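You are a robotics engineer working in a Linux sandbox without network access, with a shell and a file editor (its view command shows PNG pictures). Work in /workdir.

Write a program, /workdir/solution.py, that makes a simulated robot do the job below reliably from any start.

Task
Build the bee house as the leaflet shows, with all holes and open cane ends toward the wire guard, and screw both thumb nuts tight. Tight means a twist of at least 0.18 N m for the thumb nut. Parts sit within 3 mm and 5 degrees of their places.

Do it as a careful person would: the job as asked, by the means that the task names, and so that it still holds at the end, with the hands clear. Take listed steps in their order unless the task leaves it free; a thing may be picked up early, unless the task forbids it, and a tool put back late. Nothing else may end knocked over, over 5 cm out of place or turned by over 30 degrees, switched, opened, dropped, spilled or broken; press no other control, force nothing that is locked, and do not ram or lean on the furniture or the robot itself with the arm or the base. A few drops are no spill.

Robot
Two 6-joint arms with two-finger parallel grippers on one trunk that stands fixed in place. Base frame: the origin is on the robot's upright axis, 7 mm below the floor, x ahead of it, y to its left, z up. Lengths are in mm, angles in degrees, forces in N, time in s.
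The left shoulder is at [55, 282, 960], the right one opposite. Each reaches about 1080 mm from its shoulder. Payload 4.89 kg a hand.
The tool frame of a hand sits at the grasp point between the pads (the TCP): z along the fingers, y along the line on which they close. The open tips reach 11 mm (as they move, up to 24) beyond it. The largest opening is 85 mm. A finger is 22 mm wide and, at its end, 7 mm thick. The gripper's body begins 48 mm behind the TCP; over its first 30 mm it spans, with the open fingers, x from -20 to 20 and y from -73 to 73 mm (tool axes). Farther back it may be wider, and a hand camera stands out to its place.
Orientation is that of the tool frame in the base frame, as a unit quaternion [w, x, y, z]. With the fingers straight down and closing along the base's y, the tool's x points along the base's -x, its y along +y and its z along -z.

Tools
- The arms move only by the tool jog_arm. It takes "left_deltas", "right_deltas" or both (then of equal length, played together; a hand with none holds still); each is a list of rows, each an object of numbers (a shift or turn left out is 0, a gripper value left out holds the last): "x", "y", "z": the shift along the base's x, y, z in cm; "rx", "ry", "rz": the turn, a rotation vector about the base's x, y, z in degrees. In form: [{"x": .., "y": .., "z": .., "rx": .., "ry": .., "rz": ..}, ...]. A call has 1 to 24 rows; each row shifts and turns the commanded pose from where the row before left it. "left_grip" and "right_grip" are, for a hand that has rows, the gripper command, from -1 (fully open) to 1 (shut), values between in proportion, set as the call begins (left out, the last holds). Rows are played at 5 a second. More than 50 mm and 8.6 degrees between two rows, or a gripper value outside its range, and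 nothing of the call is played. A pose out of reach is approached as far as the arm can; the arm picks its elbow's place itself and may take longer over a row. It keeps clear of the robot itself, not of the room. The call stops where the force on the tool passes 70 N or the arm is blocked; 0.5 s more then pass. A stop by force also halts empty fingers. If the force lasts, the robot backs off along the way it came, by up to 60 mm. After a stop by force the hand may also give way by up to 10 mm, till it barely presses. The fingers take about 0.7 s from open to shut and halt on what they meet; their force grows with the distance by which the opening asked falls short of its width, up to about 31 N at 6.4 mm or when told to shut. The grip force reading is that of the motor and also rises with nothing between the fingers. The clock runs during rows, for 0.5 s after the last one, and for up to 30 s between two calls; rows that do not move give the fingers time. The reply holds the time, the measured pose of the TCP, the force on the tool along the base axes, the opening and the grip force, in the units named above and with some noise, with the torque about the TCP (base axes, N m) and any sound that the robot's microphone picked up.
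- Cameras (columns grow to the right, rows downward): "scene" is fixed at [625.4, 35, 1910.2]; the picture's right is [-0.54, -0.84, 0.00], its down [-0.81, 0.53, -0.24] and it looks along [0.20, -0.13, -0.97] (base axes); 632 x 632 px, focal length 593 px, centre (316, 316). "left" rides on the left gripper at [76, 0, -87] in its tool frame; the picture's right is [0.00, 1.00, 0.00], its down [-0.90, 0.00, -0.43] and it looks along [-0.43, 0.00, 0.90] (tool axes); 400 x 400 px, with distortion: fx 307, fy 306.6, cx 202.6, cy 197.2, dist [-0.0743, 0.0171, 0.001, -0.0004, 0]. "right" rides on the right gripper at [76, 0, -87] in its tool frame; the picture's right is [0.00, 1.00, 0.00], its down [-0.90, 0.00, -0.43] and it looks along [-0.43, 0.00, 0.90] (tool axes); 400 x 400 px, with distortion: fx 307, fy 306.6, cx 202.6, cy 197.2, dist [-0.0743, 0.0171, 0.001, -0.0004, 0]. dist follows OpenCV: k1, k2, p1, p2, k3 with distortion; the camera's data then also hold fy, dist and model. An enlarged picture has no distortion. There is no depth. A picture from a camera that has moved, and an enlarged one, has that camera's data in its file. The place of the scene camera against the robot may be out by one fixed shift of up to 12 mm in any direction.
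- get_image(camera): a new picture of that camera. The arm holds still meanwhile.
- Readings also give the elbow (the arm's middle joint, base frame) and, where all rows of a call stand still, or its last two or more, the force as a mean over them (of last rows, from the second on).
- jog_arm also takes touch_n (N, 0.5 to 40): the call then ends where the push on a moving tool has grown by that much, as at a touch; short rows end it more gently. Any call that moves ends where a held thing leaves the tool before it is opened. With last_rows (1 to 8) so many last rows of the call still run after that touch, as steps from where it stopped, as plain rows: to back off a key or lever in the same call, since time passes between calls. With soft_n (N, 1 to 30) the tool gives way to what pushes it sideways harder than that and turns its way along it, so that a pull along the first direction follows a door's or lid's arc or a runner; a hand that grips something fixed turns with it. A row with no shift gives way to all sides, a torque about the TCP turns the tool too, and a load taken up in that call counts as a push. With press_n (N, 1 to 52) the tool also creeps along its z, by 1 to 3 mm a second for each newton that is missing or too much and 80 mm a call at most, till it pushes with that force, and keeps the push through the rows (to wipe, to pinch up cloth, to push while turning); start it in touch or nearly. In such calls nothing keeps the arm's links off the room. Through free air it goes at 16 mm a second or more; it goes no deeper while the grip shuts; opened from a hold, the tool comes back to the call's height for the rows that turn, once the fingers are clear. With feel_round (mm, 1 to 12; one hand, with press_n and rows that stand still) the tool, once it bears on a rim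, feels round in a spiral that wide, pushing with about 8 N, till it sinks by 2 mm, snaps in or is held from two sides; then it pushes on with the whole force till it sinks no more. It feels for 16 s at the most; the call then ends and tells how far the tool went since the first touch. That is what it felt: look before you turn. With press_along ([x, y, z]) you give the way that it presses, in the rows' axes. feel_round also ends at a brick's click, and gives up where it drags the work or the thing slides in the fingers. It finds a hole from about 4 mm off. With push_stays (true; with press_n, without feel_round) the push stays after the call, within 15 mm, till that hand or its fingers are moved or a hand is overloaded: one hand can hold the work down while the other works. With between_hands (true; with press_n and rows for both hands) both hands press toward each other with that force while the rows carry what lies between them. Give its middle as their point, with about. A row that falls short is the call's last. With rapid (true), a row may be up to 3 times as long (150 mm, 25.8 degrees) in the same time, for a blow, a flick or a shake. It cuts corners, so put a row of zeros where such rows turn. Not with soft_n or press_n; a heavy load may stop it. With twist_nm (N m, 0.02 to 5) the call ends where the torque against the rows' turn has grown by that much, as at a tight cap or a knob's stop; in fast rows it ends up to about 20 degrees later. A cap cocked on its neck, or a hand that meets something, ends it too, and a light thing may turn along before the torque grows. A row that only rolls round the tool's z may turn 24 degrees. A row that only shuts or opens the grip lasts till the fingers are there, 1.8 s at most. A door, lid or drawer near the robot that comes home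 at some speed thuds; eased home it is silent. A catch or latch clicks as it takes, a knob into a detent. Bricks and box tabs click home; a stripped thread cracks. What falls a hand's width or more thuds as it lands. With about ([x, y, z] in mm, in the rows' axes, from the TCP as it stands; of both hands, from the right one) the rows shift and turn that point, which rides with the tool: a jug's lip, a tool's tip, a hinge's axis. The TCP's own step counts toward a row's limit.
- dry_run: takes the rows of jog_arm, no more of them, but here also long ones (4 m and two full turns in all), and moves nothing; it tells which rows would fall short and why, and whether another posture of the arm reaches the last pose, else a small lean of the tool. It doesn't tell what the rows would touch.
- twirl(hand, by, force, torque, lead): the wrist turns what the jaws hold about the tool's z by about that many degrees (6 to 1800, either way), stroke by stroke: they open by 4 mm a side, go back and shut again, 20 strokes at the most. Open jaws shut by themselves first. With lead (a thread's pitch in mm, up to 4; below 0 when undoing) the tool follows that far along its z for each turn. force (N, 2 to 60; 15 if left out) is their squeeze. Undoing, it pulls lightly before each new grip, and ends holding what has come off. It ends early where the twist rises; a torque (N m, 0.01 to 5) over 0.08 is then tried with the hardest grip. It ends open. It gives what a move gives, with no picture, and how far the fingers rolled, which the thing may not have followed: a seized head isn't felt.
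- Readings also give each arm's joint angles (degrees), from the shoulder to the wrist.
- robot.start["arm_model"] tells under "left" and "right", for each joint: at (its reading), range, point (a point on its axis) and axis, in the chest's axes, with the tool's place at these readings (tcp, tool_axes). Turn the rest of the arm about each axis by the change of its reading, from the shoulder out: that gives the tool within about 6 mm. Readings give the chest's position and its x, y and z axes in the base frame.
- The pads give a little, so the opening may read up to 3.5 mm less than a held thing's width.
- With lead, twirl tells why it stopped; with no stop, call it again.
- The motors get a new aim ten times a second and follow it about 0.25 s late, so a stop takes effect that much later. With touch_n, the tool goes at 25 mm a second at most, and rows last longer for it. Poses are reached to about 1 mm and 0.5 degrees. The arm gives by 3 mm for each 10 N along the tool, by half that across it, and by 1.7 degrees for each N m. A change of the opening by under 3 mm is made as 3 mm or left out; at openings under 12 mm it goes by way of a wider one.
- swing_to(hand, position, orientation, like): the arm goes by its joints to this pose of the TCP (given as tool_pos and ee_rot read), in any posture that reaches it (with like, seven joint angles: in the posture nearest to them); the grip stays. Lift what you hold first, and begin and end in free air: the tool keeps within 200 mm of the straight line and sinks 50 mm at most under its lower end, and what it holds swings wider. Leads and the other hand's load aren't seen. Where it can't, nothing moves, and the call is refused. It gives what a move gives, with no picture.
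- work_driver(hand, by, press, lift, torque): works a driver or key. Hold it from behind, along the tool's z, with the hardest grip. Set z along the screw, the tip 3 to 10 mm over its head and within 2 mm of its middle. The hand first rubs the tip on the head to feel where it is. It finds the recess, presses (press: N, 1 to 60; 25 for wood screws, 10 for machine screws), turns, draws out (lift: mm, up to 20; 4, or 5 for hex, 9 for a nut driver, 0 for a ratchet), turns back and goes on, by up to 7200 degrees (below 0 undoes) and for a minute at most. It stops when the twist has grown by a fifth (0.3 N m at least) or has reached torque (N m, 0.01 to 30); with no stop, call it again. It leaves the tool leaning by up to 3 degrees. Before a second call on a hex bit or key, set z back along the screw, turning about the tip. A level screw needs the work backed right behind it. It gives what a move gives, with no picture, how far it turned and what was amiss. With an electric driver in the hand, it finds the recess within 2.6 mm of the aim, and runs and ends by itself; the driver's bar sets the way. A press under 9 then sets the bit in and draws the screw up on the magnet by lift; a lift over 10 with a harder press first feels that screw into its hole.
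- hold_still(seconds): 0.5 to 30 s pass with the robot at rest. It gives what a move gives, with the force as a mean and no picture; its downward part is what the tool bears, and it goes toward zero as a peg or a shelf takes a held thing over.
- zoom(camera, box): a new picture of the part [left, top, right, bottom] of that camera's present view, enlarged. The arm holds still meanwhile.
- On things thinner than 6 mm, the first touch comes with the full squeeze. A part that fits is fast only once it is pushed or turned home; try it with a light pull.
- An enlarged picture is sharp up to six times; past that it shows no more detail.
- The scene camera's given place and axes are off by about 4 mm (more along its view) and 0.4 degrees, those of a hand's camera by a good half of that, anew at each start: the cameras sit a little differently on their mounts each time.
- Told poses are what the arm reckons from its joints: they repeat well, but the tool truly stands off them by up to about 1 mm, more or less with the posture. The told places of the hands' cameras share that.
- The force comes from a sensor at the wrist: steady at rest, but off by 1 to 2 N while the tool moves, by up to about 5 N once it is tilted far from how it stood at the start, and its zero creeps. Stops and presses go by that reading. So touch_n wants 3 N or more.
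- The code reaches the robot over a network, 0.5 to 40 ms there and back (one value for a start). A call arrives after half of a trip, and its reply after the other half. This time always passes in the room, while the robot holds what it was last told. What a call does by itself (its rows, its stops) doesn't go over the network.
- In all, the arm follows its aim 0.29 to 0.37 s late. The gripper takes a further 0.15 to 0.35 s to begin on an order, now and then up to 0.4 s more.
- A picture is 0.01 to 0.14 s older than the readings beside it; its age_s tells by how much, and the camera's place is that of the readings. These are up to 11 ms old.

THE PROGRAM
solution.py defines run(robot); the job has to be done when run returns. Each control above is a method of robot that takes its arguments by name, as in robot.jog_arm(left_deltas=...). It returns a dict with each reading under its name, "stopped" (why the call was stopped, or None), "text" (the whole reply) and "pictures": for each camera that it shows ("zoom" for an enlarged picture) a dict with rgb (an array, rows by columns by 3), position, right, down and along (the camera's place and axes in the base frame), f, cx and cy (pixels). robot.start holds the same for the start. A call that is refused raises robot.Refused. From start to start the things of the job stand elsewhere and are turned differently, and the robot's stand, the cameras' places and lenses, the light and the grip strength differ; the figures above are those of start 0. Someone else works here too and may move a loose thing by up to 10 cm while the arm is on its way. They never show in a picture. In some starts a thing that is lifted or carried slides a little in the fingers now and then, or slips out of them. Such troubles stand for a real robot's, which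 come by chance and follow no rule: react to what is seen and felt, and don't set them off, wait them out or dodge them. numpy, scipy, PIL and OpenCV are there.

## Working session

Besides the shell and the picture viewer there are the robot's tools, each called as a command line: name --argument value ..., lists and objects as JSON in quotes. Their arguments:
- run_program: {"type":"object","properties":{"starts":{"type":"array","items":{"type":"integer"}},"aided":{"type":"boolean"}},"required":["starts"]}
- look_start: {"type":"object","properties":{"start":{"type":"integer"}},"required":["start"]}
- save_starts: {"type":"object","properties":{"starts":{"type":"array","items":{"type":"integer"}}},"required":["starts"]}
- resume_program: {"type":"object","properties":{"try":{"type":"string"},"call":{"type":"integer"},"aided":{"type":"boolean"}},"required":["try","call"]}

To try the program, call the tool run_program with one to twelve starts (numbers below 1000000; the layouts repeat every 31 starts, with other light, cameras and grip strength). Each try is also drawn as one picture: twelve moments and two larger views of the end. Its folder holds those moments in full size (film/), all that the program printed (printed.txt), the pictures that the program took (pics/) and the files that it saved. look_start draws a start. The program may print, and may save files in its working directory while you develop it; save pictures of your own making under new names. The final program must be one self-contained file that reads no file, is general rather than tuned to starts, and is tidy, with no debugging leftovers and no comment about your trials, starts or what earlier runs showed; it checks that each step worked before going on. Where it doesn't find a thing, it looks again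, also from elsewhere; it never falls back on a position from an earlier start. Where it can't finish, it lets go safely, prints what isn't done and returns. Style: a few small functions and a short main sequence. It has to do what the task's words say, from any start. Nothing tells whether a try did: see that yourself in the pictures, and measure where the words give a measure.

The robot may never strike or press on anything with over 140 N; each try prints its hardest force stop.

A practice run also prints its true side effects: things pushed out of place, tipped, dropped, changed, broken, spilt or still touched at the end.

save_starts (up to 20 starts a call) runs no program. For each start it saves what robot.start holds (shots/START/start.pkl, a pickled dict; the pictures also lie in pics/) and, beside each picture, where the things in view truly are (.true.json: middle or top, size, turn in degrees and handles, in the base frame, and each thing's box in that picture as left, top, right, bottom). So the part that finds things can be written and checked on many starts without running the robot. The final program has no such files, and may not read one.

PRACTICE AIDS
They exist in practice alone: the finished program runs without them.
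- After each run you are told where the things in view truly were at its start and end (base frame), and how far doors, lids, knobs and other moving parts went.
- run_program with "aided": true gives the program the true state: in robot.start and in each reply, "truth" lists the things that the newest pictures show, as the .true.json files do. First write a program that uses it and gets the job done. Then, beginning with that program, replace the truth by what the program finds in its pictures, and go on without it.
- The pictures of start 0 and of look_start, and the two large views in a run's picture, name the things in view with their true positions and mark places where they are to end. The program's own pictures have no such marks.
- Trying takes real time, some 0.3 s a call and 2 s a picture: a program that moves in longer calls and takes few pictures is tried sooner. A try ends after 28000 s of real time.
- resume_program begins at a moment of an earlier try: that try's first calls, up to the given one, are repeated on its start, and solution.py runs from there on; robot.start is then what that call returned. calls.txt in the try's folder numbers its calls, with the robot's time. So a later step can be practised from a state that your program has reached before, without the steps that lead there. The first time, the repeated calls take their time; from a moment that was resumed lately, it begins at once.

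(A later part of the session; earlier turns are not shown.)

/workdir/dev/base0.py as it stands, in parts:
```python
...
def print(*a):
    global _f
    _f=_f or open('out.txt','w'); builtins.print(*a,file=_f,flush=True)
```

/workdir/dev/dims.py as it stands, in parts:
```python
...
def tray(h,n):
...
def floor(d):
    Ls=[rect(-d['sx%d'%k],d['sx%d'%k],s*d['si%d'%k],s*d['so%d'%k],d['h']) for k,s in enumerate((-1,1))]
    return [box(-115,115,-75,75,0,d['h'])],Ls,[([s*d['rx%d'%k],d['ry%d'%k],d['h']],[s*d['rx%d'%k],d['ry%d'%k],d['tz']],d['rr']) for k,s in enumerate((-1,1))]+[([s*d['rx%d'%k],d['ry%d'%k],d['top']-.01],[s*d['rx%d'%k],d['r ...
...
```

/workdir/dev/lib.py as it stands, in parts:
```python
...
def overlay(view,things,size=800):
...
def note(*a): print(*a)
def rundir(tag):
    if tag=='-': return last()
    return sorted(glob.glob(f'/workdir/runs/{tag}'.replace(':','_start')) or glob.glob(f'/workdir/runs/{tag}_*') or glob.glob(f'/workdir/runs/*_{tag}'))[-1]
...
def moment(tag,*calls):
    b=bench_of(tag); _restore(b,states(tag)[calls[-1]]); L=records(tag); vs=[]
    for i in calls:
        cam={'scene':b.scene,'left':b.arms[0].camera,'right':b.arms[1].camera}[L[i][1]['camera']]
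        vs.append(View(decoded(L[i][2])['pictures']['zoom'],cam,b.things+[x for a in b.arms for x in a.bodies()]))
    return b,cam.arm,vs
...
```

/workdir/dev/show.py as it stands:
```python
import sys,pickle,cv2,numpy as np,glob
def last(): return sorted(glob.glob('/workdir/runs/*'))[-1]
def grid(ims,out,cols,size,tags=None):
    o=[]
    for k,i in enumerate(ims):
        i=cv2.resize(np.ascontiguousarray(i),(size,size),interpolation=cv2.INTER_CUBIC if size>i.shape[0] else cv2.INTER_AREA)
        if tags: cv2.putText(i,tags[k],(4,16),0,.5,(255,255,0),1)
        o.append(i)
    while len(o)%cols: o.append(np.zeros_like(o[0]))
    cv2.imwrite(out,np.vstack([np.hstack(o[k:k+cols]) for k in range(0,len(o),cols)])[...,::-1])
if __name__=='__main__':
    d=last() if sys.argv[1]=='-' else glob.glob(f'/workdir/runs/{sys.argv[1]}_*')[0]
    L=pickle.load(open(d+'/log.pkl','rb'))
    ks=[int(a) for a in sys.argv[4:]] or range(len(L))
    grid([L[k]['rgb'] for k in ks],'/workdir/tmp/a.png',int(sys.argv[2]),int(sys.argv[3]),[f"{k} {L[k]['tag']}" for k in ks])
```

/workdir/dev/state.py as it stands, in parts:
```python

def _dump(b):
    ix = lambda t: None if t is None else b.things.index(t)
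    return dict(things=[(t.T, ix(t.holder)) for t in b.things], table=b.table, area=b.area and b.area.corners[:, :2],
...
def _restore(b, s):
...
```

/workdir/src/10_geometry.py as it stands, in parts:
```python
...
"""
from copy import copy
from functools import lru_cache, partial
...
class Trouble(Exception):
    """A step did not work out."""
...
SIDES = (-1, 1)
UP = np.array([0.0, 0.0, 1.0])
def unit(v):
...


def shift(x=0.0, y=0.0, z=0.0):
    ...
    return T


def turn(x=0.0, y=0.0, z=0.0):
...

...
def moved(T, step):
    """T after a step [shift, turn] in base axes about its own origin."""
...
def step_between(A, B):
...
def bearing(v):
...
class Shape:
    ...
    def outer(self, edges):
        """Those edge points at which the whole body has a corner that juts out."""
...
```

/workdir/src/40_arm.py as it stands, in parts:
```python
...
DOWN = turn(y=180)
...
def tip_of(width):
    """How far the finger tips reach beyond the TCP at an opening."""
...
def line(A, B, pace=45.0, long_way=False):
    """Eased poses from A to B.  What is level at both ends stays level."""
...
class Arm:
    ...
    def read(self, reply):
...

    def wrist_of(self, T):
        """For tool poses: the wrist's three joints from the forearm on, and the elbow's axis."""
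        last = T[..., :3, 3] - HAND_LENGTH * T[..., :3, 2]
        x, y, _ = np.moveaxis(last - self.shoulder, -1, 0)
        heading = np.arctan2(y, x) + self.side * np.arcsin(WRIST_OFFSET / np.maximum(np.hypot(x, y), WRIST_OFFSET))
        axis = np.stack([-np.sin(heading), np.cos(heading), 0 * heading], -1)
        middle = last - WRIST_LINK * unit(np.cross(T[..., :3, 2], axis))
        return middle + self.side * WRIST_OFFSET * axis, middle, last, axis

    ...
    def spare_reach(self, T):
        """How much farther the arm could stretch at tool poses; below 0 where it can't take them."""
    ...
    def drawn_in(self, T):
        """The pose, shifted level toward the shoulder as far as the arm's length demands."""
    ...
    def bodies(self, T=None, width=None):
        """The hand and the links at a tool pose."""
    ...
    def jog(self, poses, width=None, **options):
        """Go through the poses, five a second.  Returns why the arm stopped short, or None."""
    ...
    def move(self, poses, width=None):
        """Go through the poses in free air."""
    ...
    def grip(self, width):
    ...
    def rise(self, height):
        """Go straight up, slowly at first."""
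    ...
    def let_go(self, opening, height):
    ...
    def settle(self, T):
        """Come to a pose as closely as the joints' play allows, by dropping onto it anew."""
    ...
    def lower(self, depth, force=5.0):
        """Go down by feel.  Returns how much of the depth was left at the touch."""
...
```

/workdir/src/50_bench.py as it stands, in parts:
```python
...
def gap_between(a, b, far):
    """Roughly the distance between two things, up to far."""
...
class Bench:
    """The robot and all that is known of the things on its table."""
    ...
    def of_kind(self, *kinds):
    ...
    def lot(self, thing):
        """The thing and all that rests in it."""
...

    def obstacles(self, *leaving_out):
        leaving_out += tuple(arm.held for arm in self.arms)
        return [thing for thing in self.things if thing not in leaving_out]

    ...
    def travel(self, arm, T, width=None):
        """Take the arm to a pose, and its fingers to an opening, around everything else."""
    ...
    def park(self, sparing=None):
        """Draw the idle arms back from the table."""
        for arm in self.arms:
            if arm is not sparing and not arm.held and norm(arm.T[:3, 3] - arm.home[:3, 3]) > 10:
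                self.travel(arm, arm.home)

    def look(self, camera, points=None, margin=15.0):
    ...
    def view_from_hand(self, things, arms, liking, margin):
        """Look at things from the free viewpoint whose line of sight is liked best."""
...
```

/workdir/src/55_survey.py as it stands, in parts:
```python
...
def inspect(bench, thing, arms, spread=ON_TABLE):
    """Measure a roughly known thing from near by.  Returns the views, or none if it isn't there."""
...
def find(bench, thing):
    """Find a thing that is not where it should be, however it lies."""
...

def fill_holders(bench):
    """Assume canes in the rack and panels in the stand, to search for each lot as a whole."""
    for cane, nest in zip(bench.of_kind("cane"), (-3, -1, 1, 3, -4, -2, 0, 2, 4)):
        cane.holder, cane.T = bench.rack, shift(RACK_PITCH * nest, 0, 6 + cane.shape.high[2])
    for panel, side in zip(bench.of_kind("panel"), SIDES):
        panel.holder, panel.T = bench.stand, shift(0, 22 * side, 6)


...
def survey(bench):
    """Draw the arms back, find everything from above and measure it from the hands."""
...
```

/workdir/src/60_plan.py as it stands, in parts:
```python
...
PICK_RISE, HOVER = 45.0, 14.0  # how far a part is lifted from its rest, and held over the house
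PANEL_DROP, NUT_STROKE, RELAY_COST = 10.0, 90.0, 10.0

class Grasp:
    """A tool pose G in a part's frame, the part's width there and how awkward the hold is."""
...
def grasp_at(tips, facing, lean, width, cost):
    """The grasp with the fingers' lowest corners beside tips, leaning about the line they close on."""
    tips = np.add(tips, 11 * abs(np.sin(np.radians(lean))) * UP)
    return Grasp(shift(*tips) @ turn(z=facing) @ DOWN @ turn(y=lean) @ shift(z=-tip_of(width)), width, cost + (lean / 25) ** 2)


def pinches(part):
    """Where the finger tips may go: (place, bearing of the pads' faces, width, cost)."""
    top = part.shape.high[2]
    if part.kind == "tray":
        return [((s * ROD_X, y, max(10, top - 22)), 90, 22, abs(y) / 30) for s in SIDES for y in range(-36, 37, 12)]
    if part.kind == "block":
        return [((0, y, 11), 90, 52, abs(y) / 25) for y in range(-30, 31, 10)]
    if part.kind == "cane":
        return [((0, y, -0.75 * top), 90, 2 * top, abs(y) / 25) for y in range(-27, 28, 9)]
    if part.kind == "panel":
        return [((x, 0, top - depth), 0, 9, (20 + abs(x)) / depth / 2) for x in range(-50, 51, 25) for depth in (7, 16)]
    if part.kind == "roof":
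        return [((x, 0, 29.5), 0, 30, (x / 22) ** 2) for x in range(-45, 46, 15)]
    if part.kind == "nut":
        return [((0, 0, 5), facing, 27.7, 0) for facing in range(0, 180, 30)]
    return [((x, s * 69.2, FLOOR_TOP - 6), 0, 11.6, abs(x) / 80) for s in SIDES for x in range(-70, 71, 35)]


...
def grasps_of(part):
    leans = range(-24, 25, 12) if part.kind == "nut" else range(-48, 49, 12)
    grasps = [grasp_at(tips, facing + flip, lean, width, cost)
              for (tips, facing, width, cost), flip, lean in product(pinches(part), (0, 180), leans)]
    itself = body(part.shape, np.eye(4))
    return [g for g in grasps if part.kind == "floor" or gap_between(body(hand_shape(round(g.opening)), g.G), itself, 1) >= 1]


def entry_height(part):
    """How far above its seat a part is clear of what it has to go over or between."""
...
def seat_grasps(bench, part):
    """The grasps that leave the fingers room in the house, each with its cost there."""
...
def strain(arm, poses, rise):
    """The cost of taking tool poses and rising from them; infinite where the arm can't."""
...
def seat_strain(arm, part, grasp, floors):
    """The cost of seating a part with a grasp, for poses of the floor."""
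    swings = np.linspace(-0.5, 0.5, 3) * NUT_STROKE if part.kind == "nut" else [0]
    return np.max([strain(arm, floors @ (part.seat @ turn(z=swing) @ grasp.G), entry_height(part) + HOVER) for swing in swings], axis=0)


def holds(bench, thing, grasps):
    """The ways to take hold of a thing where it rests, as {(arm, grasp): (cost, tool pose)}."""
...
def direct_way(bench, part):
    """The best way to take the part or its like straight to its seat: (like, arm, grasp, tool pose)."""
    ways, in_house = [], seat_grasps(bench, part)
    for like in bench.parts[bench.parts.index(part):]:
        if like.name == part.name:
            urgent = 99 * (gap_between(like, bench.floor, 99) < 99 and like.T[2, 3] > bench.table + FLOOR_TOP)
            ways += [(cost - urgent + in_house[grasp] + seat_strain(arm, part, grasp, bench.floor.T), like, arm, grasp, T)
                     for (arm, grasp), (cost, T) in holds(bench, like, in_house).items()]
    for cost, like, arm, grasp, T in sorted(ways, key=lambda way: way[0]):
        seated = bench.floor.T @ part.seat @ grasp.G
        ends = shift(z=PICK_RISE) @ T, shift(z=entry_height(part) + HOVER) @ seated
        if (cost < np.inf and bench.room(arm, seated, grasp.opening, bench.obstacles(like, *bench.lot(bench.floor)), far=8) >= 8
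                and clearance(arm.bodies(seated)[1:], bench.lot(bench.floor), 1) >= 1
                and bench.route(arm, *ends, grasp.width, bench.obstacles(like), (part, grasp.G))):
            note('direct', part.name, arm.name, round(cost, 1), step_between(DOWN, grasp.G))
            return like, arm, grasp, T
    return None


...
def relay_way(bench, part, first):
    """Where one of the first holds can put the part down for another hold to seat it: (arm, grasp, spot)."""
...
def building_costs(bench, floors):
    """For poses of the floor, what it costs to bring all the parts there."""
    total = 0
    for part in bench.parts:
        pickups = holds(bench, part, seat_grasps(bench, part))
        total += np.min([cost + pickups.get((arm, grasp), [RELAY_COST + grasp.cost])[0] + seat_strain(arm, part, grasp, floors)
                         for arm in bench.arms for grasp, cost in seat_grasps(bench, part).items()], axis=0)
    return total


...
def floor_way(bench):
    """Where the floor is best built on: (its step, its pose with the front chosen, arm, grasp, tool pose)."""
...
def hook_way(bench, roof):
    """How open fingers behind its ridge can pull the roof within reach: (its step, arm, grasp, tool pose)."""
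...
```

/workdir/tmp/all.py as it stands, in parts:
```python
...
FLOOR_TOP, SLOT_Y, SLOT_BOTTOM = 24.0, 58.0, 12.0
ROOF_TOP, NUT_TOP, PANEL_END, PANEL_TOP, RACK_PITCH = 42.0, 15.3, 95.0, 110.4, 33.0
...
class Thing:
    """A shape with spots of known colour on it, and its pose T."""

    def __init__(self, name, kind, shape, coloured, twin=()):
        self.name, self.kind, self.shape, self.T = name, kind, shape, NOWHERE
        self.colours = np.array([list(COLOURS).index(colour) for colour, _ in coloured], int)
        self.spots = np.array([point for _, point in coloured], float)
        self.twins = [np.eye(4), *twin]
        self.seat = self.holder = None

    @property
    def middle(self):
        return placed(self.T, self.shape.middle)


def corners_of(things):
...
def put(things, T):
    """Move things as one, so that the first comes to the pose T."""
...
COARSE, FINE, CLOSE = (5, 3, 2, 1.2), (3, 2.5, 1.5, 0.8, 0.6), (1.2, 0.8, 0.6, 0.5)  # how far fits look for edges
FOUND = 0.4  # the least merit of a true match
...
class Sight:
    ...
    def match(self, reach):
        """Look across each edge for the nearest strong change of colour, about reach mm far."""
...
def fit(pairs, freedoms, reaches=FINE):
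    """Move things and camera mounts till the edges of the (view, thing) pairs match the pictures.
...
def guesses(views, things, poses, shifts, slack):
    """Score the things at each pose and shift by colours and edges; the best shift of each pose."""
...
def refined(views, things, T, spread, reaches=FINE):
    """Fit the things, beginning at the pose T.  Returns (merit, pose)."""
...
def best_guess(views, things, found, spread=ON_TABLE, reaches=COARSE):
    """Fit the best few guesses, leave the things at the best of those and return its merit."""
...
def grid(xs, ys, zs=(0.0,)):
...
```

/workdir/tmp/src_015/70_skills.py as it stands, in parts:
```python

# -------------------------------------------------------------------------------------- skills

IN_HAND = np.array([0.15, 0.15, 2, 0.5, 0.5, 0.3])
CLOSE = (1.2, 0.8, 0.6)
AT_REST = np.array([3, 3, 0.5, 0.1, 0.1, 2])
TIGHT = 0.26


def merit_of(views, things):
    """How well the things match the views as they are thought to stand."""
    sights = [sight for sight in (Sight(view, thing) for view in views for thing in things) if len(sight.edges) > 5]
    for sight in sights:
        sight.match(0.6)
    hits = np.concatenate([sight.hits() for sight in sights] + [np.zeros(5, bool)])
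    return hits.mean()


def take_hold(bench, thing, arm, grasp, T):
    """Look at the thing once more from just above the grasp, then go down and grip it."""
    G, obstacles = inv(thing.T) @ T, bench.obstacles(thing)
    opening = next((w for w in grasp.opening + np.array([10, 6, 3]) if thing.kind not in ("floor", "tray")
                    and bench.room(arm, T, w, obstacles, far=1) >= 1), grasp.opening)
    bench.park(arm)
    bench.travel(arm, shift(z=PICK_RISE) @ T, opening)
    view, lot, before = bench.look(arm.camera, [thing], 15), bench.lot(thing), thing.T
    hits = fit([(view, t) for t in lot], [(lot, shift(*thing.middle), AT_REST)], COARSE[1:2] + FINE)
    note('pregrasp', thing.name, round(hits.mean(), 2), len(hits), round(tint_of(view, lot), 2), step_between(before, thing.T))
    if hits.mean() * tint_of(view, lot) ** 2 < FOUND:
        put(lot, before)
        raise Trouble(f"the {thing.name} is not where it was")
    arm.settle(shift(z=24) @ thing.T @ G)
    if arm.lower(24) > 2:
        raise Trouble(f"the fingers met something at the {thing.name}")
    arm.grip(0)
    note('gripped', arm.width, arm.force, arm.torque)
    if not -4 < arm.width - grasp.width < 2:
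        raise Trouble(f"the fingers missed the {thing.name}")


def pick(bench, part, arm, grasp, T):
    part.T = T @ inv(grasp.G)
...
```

```bash
cd /workdir && python - <<'EOF'
p='src/60_plan.py'; s=open(p).read()
s=s.replace('PANEL_DROP, NUT_STROKE, RELAY_COST = 10.0, 90.0, 10.0','PANEL_DROP, NUT_STROKE, RELAY_COST = 10.0, 72.0, 10.0')
s=s.replace('''    tips = np.add(tips, 11 * abs(np.sin(np.radians(lean))) * UP)
    return Grasp(shift(*tips) @ turn(z=facing) @ DOWN @ turn(y=lean) @ shift(z=-tip_of(width)), width, cost + (lean / 25) ** 2)
''','''    corner = 11 * np.sin(np.radians(lean))
    G = shift(*tips) @ turn(z=facing) @ DOWN @ shift(corner, 0, -abs(corner)) @ turn(y=lean) @ shift(z=-tip_of(width))
    return Grasp(G, width, cost + (lean / 25) ** 2)
''')
s=s.replace('((0, 0, 5), facing, 27.7, 0) for facing in range(0, 180, 30)','((0, 0, 3.5), facing, 27.7, 0) for facing in range(0, 180, 15)')
s=s.replace('''    leans = range(-24, 25, 12) if part.kind == "nut" else range(-48, 49, 12)
''','').replace('(0, 180), leans)]','(0, 180), range(-48, 49, 12))]')
s=s.replace('''    swings = np.linspace(-0.5, 0.5, 3) * NUT_STROKE if part.kind == "nut" else [0]
    return np.max([strain(arm, floors @ (part.seat @ turn(z=swing) @ grasp.G), entry_height(part) + HOVER) for swing in swings], axis=0)
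''','''    return strain(arm, floors @ (part.seat @ grasp.G), entry_height(part) + HOVER)


def turning_strain(arm, nut, grasp, floors):
    """The cost of screwing a nut down with a grasp, for poses of the floor."""
    return np.max([seat_strain(arm, nut, Grasp(turn(z=s * NUT_STROKE / 2) @ grasp.G, 0), floors) for s in (-1, 0, 1)], axis=0)
''')
s=s.replace('''        if like.name == part.name:
            urgent = 99 * (gap_between(like, bench.floor, 99) < 99 and like.T[2, 3] > bench.table + FLOOR_TOP)
            ways += [(cost - urgent + in_house''','''        if like is part or like.name == part.name and like.holder is part.holder is bench.rack:
            ways += [(cost + in_house''')
s=s.replace('''        pickups = holds(bench, part, seat_grasps(bench, part))
        total += np.min([cost + pickups.get((arm, grasp), [RELAY_COST + grasp.cost])[0] + seat_strain(arm, part, grasp, floors)''','''        pickups, effort = holds(bench, part, seat_grasps(bench, part)), turning_strain if part.kind == "nut" else seat_strain
        total += np.min([cost + pickups.get((arm, grasp), [RELAY_COST + grasp.cost])[0] + effort(arm, part, grasp, floors)''')
s+='''

def turning_way(bench, nut):
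    """The best hold for screwing a nut down: (arm, grasp)."""
    costs = {(arm, grasp): grasp.cost + turning_strain(arm, nut, grasp, bench.floor.T)
             for arm in bench.arms for grasp in seat_grasps(bench, nut)}
    for arm, grasp in sorted(costs, key=costs.get):
        poses = np.array([bench.floor.T @ nut.seat @ turn(z=s * NUT_STROKE) @ grasp.G for s in np.linspace(-0.5, 0.5, 7)])
        if (arm.spare_reach(poses) > 0).all() and all(bench.room(arm, T, 40, bench.obstacles(nut), far=1) >= 1 for T in poses):
            note('turning', arm.name, costs[arm, grasp], step_between(DOWN, grasp.G))
            return arm, grasp
    raise Trouble("the thumb nut is out of reach")
'''
open(p,'w').write(s)

open('src/70_skills.py','w').write('''

# -------------------------------------------------------------------------------------- skills

AT_REST = np.array([3, 3, 0.5, 0.1, 0.1, 2])
THREAD = 6.6  # how far over its seat a nut meets the thread
TIGHT = 0.27  # N m, with room to spare over the 0.18 asked for
NUDGES = [(0, 0, 0), (0, 0, 0), (0, 1.1, 0), (0, -1.1, 0), (0, 0, 0.7), (0, 0, -0.7), (1.2, 0, 0), (-1.2, 0, 0),
          (0, 2.1, 0), (0, -2.1, 0)]  # x, y and turn by which a seat is felt for, one after the other


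def recheck(views, part, firm, loose, poses, shifts):
    """Fit a part firmly where it should be, or loosely elsewhere if that is clearly better.  Returns the merit."""
    merit, T = refined(views, [part], part.T, firm, CLOSE)
    other = best_guess(views, [part], guesses(views, [part], poses, shifts, 2.5), loose, FINE) if merit < 0.85 else 0
    note('recheck', part.name, round(merit, 2), round(other, 2), step_between(np.eye(4), inv(T) @ part.T))
    if other < merit + 0.12:
        part.T = T
    return max(merit, other)


def confirm(views, things):
    """Correct the pose of things at rest by the views."""
    before = things[0].T
    merit, _ = refined(views, things, before, AT_REST)
    note('confirm', things[0].name, round(merit, 2), step_between(before, things[0].T))
    if merit < FOUND:
        put(things, before)
        raise Trouble(f"the {things[0].name} is not where it was")


def reach_for(bench, thing, arm, grasp, T):
    """Look at the thing once more from just above the tool pose, then bring the fingers down beside it."""
    G, obstacles = inv(thing.T) @ T, bench.obstacles(thing)
    opening = next((w for w in grasp.opening + np.array([10, 6, 3]) if thing.kind not in ("floor", "tray")
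                    and bench.room(arm, T, w, obstacles, far=1) >= 1), grasp.opening)
    bench.park(arm)
    bench.travel(arm, shift(z=PICK_RISE) @ T, opening)
    confirm([bench.look(arm.camera, corners_of([thing]))], bench.lot(thing))
    arm.settle(shift(z=24) @ thing.T @ G)
    if arm.lower(24) > 2:
        raise Trouble(f"the fingers met something at the {thing.name}")


def pinch(arm, thing, grasp):
    arm.grip(0)
    note('gripped', arm.width, arm.force, arm.torque)
    if not -4 < arm.width - grasp.width < 2:
        raise Trouble(f"the fingers missed the {thing.name}")


def pick(bench, part, arm, grasp, T):
    part.T = T @ inv(grasp.G)
    reach_for(bench, part, arm, grasp, T)
    pinch(arm, part, grasp)
    error = step_between(np.eye(4), inv(part.T @ grasp.G) @ arm.T) * [1, 0, 1, 0, 1, 0]  # the jaws have centred the part
    arm.held, arm.grasp, part.holder = part, grasp.G @ moved(np.eye(4), error), None
    arm.rise(PICK_RISE)


def set_down(bench, arm, spot):
    bench.travel(arm, arm.drawn_in(shift(z=PICK_RISE) @ spot @ arm.grasp))
    arm.settle(shift(z=30) @ spot @ arm.grasp)
    arm.lower(33, 4)
    arm.let_go(arm.width + 14, PICK_RISE)


def slide(bench, thing, arm, step):
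    """Slide a thing over the table with the fingers that are at it, and see where it ends."""
    path = line(thing.T, moved(thing.T, step), 6)
    arm.move([T @ inv(thing.T) @ arm.T for T in path])
    put(bench.lot(thing), path[-1])
    arm.let_go(0, PICK_RISE)
    locate(bench, thing)


def place_floor(bench, floor):
    """Choose the house's front, and slide the floor if some seat is out of reach otherwise."""
    step, pose, arm, grasp, T = floor_way(bench)
    floor.T = moved(pose, -step)
    if arm:
        reach_for(bench, floor, arm, grasp, T)
        pinch(arm, floor, grasp)
        slide(bench, floor, arm, step)


def bring_near(bench, part):
    """Move a part that no hand can take straight to its seat."""
    ways = holds(bench, part, grasps_of(part))
    if relay := relay_way(bench, part, ways):
        arm, grasp, spot = relay
        pick(bench, part, arm, grasp, ways[arm, grasp][1])
        set_down(bench, arm, spot)
    elif part.kind == "roof":
        step, arm, hook, T = hook_way(bench, part)
        reach_for(bench, part, arm, hook, T)
        slide(bench, part, arm, step)
    else:
        raise Trouble(f"the {part.name} is out of reach")


def fetch(bench, part):
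    """Pick up the part in a hold with which it can be seated.  Returns the arm."""
    for _ in range(3):
        if way := direct_way(bench, part):
            like, arm, grasp, T = way
            like.T, part.T = part.T, like.T
            if part.kind == "roof":  # once in the hand, it hides the house
                bench.park(arm)
                bench.travel(arm, shift(z=entry_height(part) + HOVER) @ seat_of(bench, part) @ grasp.G, 85)
                confirm([bench.look(arm.camera, corners_of(bench.house))], bench.house)
            pick(bench, part, arm, grasp, T)
            return arm
        bring_near(bench, part)
    raise Trouble(f"the {part.name} stays out of reach")


def side_view(bench, arm):
    """The other hand's view of a held panel, which the holding hand sees only edge on."""
    panel, other = arm.held, next(other for other in bench.arms if other is not arm)
    view = bench.view_from_hand([panel, *bench.house], [other], lambda sight: 9 * min(0.75, abs(sight @ panel.T[:3, 1])), 15)
    bench.park()
    view.camera = copy(view.camera)
    fit(product([view], bench.house), [([view.camera], None, np.repeat([2, 0.1], 3))], COARSE)
    return view


def measure_in_hand(bench, arm):
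    """See how the part sits in the fingers and where the house stands under it."""
    part, across = arm.held, abs(arm.grasp[:3, 1])
    views = [bench.look(arm.camera, corners_of(things)) for things in ([part], bench.house)]
    firm, loose = (np.r_[0.15 + slides * (1 - across), 0.3 + swings * across] for slides, swings in ((0.4, 0), (3, 4)))
    poses = [arm.T @ shift(z=15) @ turn(y=swing) @ shift(z=-15) @ inv(arm.grasp) for swing in range(-40, 41, 2)]
    shifts = grid(range(-8, 9), [0], range(-26, 9)) @ np.array([unit(np.cross(arm.T[:3, 1], UP)), 0 * UP, UP])
    merit = recheck([side_view(bench, arm)] if part.kind == "panel" else views[:1], part, firm, loose, poses, shifts)
    arm.grasp = inv(part.T) @ arm.T
    if merit < FOUND:
        raise Trouble(f"the {part.name} does not sit right in the fingers")
    if part.kind != "roof":
        confirm(views, bench.house)


def seat_of(bench, part):
    """Where the part belongs; a filler goes by its tray, which has some play on the rods."""
    trays = [tray for tray in bench.parts[:bench.parts.index(part)] if tray.kind == "tray"]
    return (trays[-1].T @ inv(trays[-1].seat) if part.kind in ("block", "cane") else bench.floor.T) @ part.seat


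def lower_in(bench, arm, seat):
    """Lower the held part straight onto its seat.  Returns whether it got there."""
    entry, rest = entry_height(arm.held) + 4, THREAD * (arm.held.kind == "nut")
    arm.settle(shift(z=entry) @ seat @ arm.grasp)
    return arm.lower(entry - rest + 2, 7) < 4


def tip_in(bench, arm, seat):
    """Dip one corner of the held panel into its slot and slide it to the end; let go, the rest follows."""
    def pose(side, height):
        return seat @ shift(side * (PANEL_END - 7), 0, height) @ turn(y=5 * side) @ shift(-side * PANEL_END) @ arm.grasp

    def ease(side):
        room = bench.room(arm, pose(side, 7), arm.width, bench.obstacles(*bench.house))
        return min(room, arm.spare_reach(pose(side, entry))) - side * arm.grasp[0, 3] / 50

    entry = entry_height(arm.held) + 6
    side = max(SIDES, key=ease)
    arm.move(line(arm.aim, pose(side, entry), 20))
    if arm.lower(entry - 18, 7) > 2:
        return False
    arm.settle(pose(side, 18))
    unloaded = arm.torque
    arm.lower(11, 7)
    note('dipped', side, arm.torque - unloaded)
    if norm(arm.torque - unloaded) > 0.13:
        return False
    arm.jog(line(arm.aim, shift(*10.5 * side * seat[:3, 0]) @ arm.aim, 2))
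    note('slid', arm.torque - unloaded, arm.force)
    return True


def insert(bench, arm):
    """Bring the held part over its seat and put it in by feel."""
    part = arm.held
    over = shift(z=entry_height(part) + HOVER + 15)
    bench.travel(arm, arm.drawn_in(over @ seat_of(bench, part) @ arm.grasp))
    for x, y, yaw in NUDGES:
        measure_in_hand(bench, arm)
        seat = seat_of(bench, part) @ shift(x, y) @ turn(z=yaw)
        T = shift(z=PANEL_DROP * (part.kind == "panel")) @ seat @ arm.grasp
        if arm.spare_reach(shift(z=entry_height(part)) @ T) < -5 or bench.room(arm, T, arm.width, bench.obstacles(), far=0.1) < -1.5:
            raise Trouble(f"the {part.name} has shifted too far in the fingers")
        if (tip_in if part.kind == "panel" else lower_in)(bench, arm, seat):
            return
        note('BLOCKED', part.name, x, y, yaw, step_between(seat_of(bench, part), part.T))
        arm.rise((over @ seat @ arm.grasp)[2, 3] - arm.T[2, 3])
    raise Trouble(f"the {part.name} does not go into its place")


def feel_top(bench, arm, panel):
    """Take the height of the panel under the hand by touching it with shut fingers."""
    def tips():
        return corners_of(arm.bodies()[:1])[:, 2].min()

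    arm.grip(0)
    arm.lower(tips() - panel.T[2, 3] - PANEL_TOP + 5)
    panel.T = shift(z=tips() - PANEL_TOP - panel.T[2, 3]) @ panel.T
    arm.rise(PICK_RISE)


def look_at_seat(bench, arm, part):
    """See how the part under the hand has come to rest."""
    views = [bench.look(arm.camera, corners_of(things)) for things in ([part], bench.house)]
    if part.kind != "roof":
        refined(views, bench.house + [part], bench.floor.T, AT_REST)
    if part.kind not in ("block", "cane"):
        refined(views, [part], part.T, AT_REST / 6, CLOSE)
    elif recheck(views[:1], part, AT_REST / 6, AT_REST, [part.T], np.outer(np.arange(-9, 10), part.T[:3, 1])) < FOUND:
        raise Trouble(f"the {part.name} is not seen in its place")


def is_seated(bench, part):
    error = step_between(part.seat, inv(bench.floor.T) @ part.T)
    if part.kind == "nut":
        error = np.r_[error[:2], error[2] - np.clip(error[2], 0, THREAD), 0, 0, 0]
    note('seated?', part.name, error)
    return norm(error[:3]) < 2.5 and norm(error[3:]) < 3.5


def install(bench, part):
    """Put a part in its place, unless it is there already."""
    if not is_seated(bench, part):
        arm = fetch(bench, part)
        insert(bench, arm)
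        arm.let_go(max(13, arm.width + 5), max(PICK_RISE, entry_height(part) * (part.kind == "tray")))
        part.T = shift(z=THREAD * (part.kind == "nut")) @ seat_of(bench, part)
        (feel_top if part.kind == "panel" else look_at_seat)(bench, arm, part)
        if not is_seated(bench, part):
            raise Trouble(f"the {part.name} does not sit right")
    part.holder = bench.floor


def tighten(bench, nut):
    """Screw a nut down its rod, stroke by stroke, till it stands against the full twist."""
    def twist():
        return (arm.torque + np.cross(arm.T[:3, 3] - axis[:3, 3], arm.force) / 1000)[2]

    def arc(start, end, lead=0):
        swings = np.linspace(start, end, 2 + int(abs(end - start) / 6))[1:]
        return [axis @ shift(z=lead * (swing - start) / 360) @ turn(z=swing) @ grasp.G for swing in swings]

    install(bench, nut)
    arm, grasp = turning_way(bench, nut)
    nut.T = shift(*nut.T[:3, 3]) @ turn(z=bearing(bench.floor.T[:3, 0]))
    reach_for(bench, nut, arm, grasp, nut.T @ grasp.G)
    axis, swing, bottom = nut.T, 0, seat_of(bench, nut)[2, 3]
    for _ in range(70):
        arm.move(arc(swing, NUT_STROKE / 2))
        pinch(arm, nut, grasp)
        arm.jog(arc(NUT_STROKE / 2, -NUT_STROKE / 2, lead=1), twist_nm=TIGHT + 0.05)
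        loaded, load, swing = twist(), arm.force, bearing((inv(axis) @ arm.T @ inv(grasp.G))[:3, 0])
        arm.grip(grasp.width + 10)
        note('stroke', round(swing), round(loaded - twist(), 2), load - arm.force, axis[:3, 3] - seat_of(bench, nut)[:3, 3])
        nut.T = axis = shift(*0.1 * (load - arm.force)[:2], max((swing - NUT_STROKE / 2) / 360, bottom - axis[2, 3])) @ axis
        if loaded - twist() > TIGHT:
            arm.rise(PICK_RISE)
            return
    raise Trouble("the thumb nut does not get tight")
''')
open('src/80_main.py','w').write('''

# ------------------------------------------------------------------------------------- the job

def empty_hands(bench):
    """Put down what a hand holds, and lift the hands off whatever they are at."""
    for arm in bench.arms:
        if arm.held:
            relay = relay_way(bench, arm.held, {(arm, Grasp(arm.grasp, arm.width)): [0]})
            if not relay:
                raise Trouble(f"there is nowhere to put the {arm.held.name} down")
            set_down(bench, arm, relay[2])
        elif not arm.at_home:
            arm.let_go(0, PICK_RISE)


def recover(bench, thing):
    """Free the hands and find out anew where the house, the thing and its holder are."""
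    empty_hands(bench)
    holder, thing.holder = thing.holder, None
    for other in {bench.floor, holder or bench.floor}:
        locate(bench, other)
    if thing in bench.parts:
        find(bench, thing)


def persist(bench, step, thing):
    """Do a step, and start it over where it goes wrong."""
    for attempt in range(8):
        try:
            if attempt:
                recover(bench, thing)
            return step(bench, thing)
        except Trouble as trouble:
            print(f"At the {thing.name}: {trouble}.")
            note('TROUBLE', thing.name, trouble, thing.middle)
    raise Trouble(f"every attempt at the {thing.name} failed")


def run(robot):
    bench = Bench(robot)
    nuts = bench.of_kind("nut")
    steps = [(place_floor, bench.floor), *product([install], bench.parts), *product([tighten], nuts + nuts[:1])]
    try:
        survey(bench)
        while steps:
            persist(bench, *steps[0])
            steps.pop(0)
        bench.park()
        print("The bee house is built and both thumb nuts are tight.")
    except (Trouble, robot.Refused) as trouble:
        print(f"Stopping, as {trouble}. Not done:", ", ".join(f"{step.__name__} {thing.name}" for step, thing in steps))
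        with suppress(Trouble, robot.Refused):
            empty_hands(bench)
            bench.park()
''')
p='src/10_geometry.py'; s=open(p).read()
s=s.replace('from copy import copy','from contextlib import suppress\nfrom copy import copy')
open(p,'w').write(s)
p='src/40_arm.py'; s=open(p).read()
s=s.replace('''    def wrist_of(self, T):''','''    @property
    def at_home(self):
        return norm(self.T[:3, 3] - self.home[:3, 3]) < 10

    def wrist_of(self, T):''')
open(p,'w').write(s)
p='src/50_bench.py'; s=open(p).read()
s=s.replace('and norm(arm.T[:3, 3] - arm.home[:3, 3]) > 10:','and not arm.at_home:')
s=s.replace('''    def obstacles(self''','''    @property
    def house(self):
        return self.lot(self.floor)

    def obstacles(self''')
open(p,'w').write(s)
p='src/60_plan.py'; s=open(p).read()
s=s.replace('bench.lot(bench.floor)','bench.house')
open(p,'w').write(s)
p='src/55_survey.py'; s=open(p).read()
s=s.replace('''def fill_holders''','''def locate(bench, thing):
    """Measure a thing anew, wherever it is."""
    before = thing.T
    if not inspect(bench, thing, bench.arms):
        put(bench.lot(thing), before)
        find(bench, thing)


def fill_holders''')
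open(p,'w').write(s)
EOF
cat > tmp/h.py <<'EOF'
import sys,re; sys.path.insert(0,'dev')
import lib
from lib import *
for tag in sys.argv[1:]:
    L=open(rundir(tag)+'/out.txt').read().split('\n'); print('==',tag)
    for l in L:
        m=re.match(r'\[(\d+) \d+s\] (in hand|pregrasp) (\w+( [a-z]+)?)',l)
        if not m: continue
        i=int(m[1]); out=[]
        lib.note=lambda *a:out.append(a)
        if m[2]=='in hand':
            b,arm,vs=moment(tag,i,i-1); it=iter(vs); b.look=lambda *a:next(it)
            if arm.held.kind=='panel': continue
            try: measure_in_hand(b,arm)
            except Trouble as e: out.append(('','',-1))
            r=out[0]; print('%s %d/%d%s h%d'%(m[3][:5],r[2]*100,r[3]*100,' @%d %s'%(i,r[4].round()) if r[3]>r[2]+.08 else '',out[1][2]*100 if len(out)>1 else 0),end=' | ')
        else:
            b,arm,vs=moment(tag,i); t=min((t for t in b.things if t.name==m[3]),key=lambda t:norm(t.middle-arm.T[:3,3]))
            try: confirm(vs,b.lot(t))
            except Trouble: pass
            print('P%d'%(out[0][2]*100),end=' ')
    print()
EOF
export OMP_NUM_THREADS=1 OPENBLAS_NUM_THREADS=1; time (python tmp/h.py 015:62 015:64 015:65 > tmp/o1 2>&1 &  python tmp/h.py 015:69 015:73 015:74 > tmp/o2 2>&1; wait); cat tmp/o1 tmp/o2 | sed 's/  */ /g'; python tmp/study2.py "(15,17)"
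```

```text
== 015:62
P83 P87 P85 green 73/76 h90 | P86 P88 drill 84/89 h84 | P0 P88 drill 64/65 h84 | P88 yello 86/0 h64 | P75 yello 72/72 h85 | P78 thick 85/0 h80 | P79 thick 88/0 h79 | P77 thick 83/81 h76 | P79 thick 0/0 h-100 | P81 blue 70/70 h70 | P85 thin 76/55 h74 | P77 thin 68/81 @342 [ 0. 2. -3. 1. -0. -0.] h70 | P81 thin 78/82 h68 | P75 thin 77/77 h73 | P86 thin 76/83 h0 | P79 P90 thin 0/0 h-100 | P87 P86 P65 P92 
== 015:64
P83 green 80/85 h91 | P87 drill 56/56 h80 | P0 P85 drill 85/0 h72 | P75 yello 16/74 @142 [ -0. -6. -15. -17. 0. 0.] h82 | yello 48/70 @147 [-0. 13. 4. 11. 0. 1.] h71 | yello 60/73 @152 [ 0. 5. -1. 1. -0. 0.] h83 | yello 55/64 @161 [ 0. 7. -2. 2. -0. 0.] h82 | yello 55/70 @169 [ 0. 5. -2. 1. 0. 0.] h79 | P35 
== 015:65
P82 P87 green 86/0 h0 | P86 drill 82/82 h89 | P87 drill 83/84 h85 | P76 yello 75/72 h87 | P88 thick 74/76 h67 | P85 thick 74/70 h78 | P91 thick 74/75 h80 | P86 thick 76/76 h72 | P1 P86 P86 blue 85/85 h86 | P90 thin 78/81 h66 | P87 thin 76/72 h74 | P88 thin 84/84 h82 | P88 thin 73/84 @318 [-0. 2. -2. 1. 0. 0.] h73 | P89 thin 75/74 h74 | P91 P90 P93 roof 87/0 h0 | roof 88/0 h0 | roof 87/0 h0 | roof 73/87 @412 [-1. -0. -0. -0. 1. 0.] h0 | roof 56/89 @418 [ 1. 0. 0. -0. -1. 0.] h0 | roof 86/0 h0 | 
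== 015:69
P83 P76 green 78/81 h93 | P87 drill 68/84 @102 [-0. -1. -3. -3. 0. -0.] h78 | P87 drill 84/84 h73 | P75 yello 67/68 h88 | P89 thick 81/83 h76 | P90 thick 87/0 h75 | P90 thick 87/0 h73 | P79 thick 80/76 h84 | P85 blue 79/78 h71 | P87 thin 76/76 h75 | P88 thin 77/80 h78 | P87 thin 55/74 @282 [-0. 0. -2. -2. 0. 0.] h75 | thin 48/83 @288 [-0. 3. -2. 6. -0. -0.] h71 | P88 thin 82/82 h69 | P85 thin 76/83 h0 | P90 thin 80/61 h64 | P87 P77 P82 P75 P89 P87 roof 91/0 h0 | roof 26/91 @501 [-4. -0. 0. -0. 5. 0.] h0 | roof 91/0 h0 | roof 91/0 h0 | roof 50/91 @527 [-2. 0. 1. 1. 2. 0.] h0 | roof 47/92 @538 [-2. 0. 1. 0. 2. -0.] h0 | P90 roof 88/0 h0 | roof 26/87 @569 [-2. 0. 0. -0. 4. -0.] h0 | roof 24/85 @574 [-2. -0. 0. -0. 3. -0.] h0 | roof 17/84 @580 [ 3. 0. -1. -0. -3. 0.] h0 | roof 86/0 h0 | roof 11/84 @598 [-3. 0. -0. 0. 5. -0.] h0 | 
== 015:73
P86 green 80/83 h90 | P88 drill 84/85 h86 | P87 drill 84/86 h76 | P79 yello 79/79 h70 | P72 yello 73/73 h84 | P88 thick 74/74 h76 | P88 thick 82/81 h77 | P89 thick 76/81 h72 | P87 thick 74/84 @220 [0. 1. 0. 1. 0. 0.] h0 | P88 thick 78/84 h74 | P83 blue 84/85 h0 | P89 thin 84/45 h78 | P87 thin 82/86 h84 | P89 thin 74/77 h79 | P87 thin 83/66 h79 | P85 thin 74/82 h0 | P79 thin 83/84 h73 | P90 P78 P77 P93 roof 87/0 h0 | roof 28/90 @470 [ 3. -0. 0. -0. -5. 0.] h0 | roof 88/0 h0 | roof 86/0 h0 | roof 89/0 h0 | roof 86/0 h0 | 
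== 015:74
P91 P86 green 86/0 h0 | P89 drill 82/83 h88 | P91 drill 84/83 h79 | P74 P75 yello 65/51 h86 | P88 thick 78/74 h70 | P88 thick 76/75 h74 | P88 thick 42/71 @208 [ 0. 2. -4. -3. 0. -0.] h69 | P91 thick 71/72 h68 | P83 blue 77/79 h73 | P88 thin 43/81 @265 [ 0. 0. -2. -2. 0. -0.] h67 | thin 34/79 @270 [-0. 2. 1. 6. 0. 0.] h59 | P87 thin 80/86 h76 | P79 thin 67/76 @303 [ 0. 2. -2. 1. -0. -0.] h76 | P81 thin 76/70 h78 | P88 thin 72/75 h69 | P90 thin 73/72 h63 | thin 61/69 h70 | P91 P75 P88 P60 P91 roof 85/85 h0 | roof 84/85 h0 | roof 85/0 h0 | roof 28/85 @474 [ 3. 0. -0. -0. 5. 0.] h0 | roof 83/86 h0 | roof 87/0 h0 | 
15 -22  22   0 | L24 r>L12 R36 L36 L24 L24 L24 L12 L24 L24 L24 L12 L12 R24 L12 L36 h74@24>R24 R48 R12 8 18s
17 -33  22  12 | L24 L12 L36 L24 L12 L12 L12 l>L24 L24 L12 L12 L0 L12 l>L24 L12 L12 R36 R24 L48 8 16s
real	0m50.900s
user	1m21.715s
sys	0m0.648s
```

```bash
cd /workdir && grep -E "in hand (thick|thin)" runs/015_start62/out.txt | sed 's/  */ /g' | awk '{print $1,$7,$8,$9}' | tr '\n' ' '; grep -E "^\[(27[5-9]|28[0-9]|29[0-5]) " runs/015_start69/out.txt | sed 's/  */ /g' | cut -c1-170; grep -E "^\[(26[0-9]|27[0-8]) " runs/015_start74/out.txt | sed 's/  */ /g' | cut -c1-170
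cat > tmp/v.py <<'EOF'
import sys,re; sys.path.insert(0,'dev')
import lib
from lib import *
ims=[];labs=[]
for a in sys.argv[1:]:
    tag,i=a.split('@'); i=int(i)
    b,arm,vs=moment(tag,i); ims.append(overlay(vs[0],[arm.held],500)); labs.append(a)
tiles(ims,'tmp/a.png',3,500,labs)
EOF
python tmp/v.py 015:69@282 015:74@265 015:74@208 015:69@102 015:62@$(grep "in hand thick" runs/015_start62/out.txt | sed -n 4p | sed 's/^\[\([0-9]*\).*/\1/') 015:62@342
```

```text
[230 1 0.79 0.97 [247 1 0.84 0.97 [265 1 0.85 0.97 [283 1 0.61 0.88 [322 1 0.7 0.94 [342 1 0.54 0.96 [359 1 0.54 0.96 [378 1 0.56 0.96 [397 1 0.61 0.85 [435 1 0.58 0.96 [275 592s] pregrasp thin cane 0.97 157 0.95 [ 1.03 0.3 -0.5 -0.01 0.05 0.05]
[276 594s] settled 0 [ 0.04 0.45 0.02 -0.31 0.12 -0. ]
[277 596s] lowered 24 left 0.0 [0.6 0.7 1.2] [-0.09 0.1 -0.04]
[278 597s] gripped 12.8 [0.7 0.9 1. ] [-0.12 0.12 -0.04]
[279 600s] lifted 12.8 [0.5 0.8 0.2] [-0.09 0.04 -0.04]
[282 604s] in hand thin cane 21 0.64 0.96 [-0.53 -0.19 0.01 -1.18 2.55 0.1 ] house 0.86 [-0.21 0.14 0.09 -0.02 0. -0.02]
[284 608s] settled 1 [-0.26 0.22 -0.17 -0.29 -0.08 -0.21]
[285 610s] lowered 30 left 7.600000000000023 [1. 0.6 2.1] [-0.03 0.04 -0.02]
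[285 610s] inserted thin cane [ 0.26 0.11 5.79 0.32 -0.03 0.21]
[288 613s] in hand thin cane 21 0.52 0.84 [ 1.06 0.87 -0.68 1.71 -3.19 -0.16] house 0.84 [-0.04 0.09 -0.15 -0.03 0.02 -0.01]
[289 615s] settled 0 [-0.09 -0.16 -0.03 0.37 -0.09 0.15]
[290 618s] lowered 30 left 2.3999999999999773 [0.4 0.7 6. ] [-0.13 0.19 -0.01]
[290 618s] inserted thin cane [-0.6 -0.29 0.41 -0.35 -0.02 -0.15]
[294 623s] seated? thin cane 0.64 0.92 [ 0.71 -0.23 0.01 -0. -0. -0.04] house 0.81 [ 0.18 -0. 0.04 -0.05 -0.05 -0.02]
[294 623s] direct thin cane right 0.8 [-0. -5.09 21.36 9.42 -9.42 89.64]
[260 584s] gripped 13.0 [-0.8 -0.3 -0.3] [ 0.02 -0.11 -0.01]
[261 587s] lifted 13.0 [-0.4 -0.2 -1. ] [-0.01 -0.1 -0.04]
[265 594s] in hand thin cane 21 0.65 0.95 [-0.41 0.94 -0.76 2.47 0.4 -0.16] house 0.84 [-0.13 -0.09 -1.33 0.03 0.01 0.02]
[266 597s] settled 0 [ 0.21 -0.35 -0.32 -0.34 0.12 -0.05]
[267 600s] lowered 30 left 5.100000000000023 [-0.2 1.1 1. ] [-0.24 -0.08 0. ]
[267 600s] inserted thin cane [-0.26 0.51 3.37 0.17 -0.15 -0.02]
[270 602s] in hand thin cane 21 0.65 0.96 [ 0.34 -1.78 0.81 -5.99 -0.97 0.04] house 0.76 [ 0.3 -0.07 0.06 0. 0.02 0.02]
[271 604s] settled 0 [-0.22 0.4 -0.08 0.27 -0.27 -0. ]
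[272 607s] lowered 30 left 1.6000000000000227 [-0.5 0.5 2.7] [-0.08 -0.05 0. ]
[272 607s] inserted thin cane [-0.11 -0.42 -0.24 -0.28 0.26 -0.07]
[276 612s] seated? thin cane 0.53 0.96 [-0.04 1.65 -0. -0. 0. -0.09] house 0.88 [-0.07 -0.32 -0.23 -0.16 0.03 -0.08]
[276 612s] direct thin cane left 1.2 [-0. -5.09 21.36 9.42 -9.42 89.64]
```

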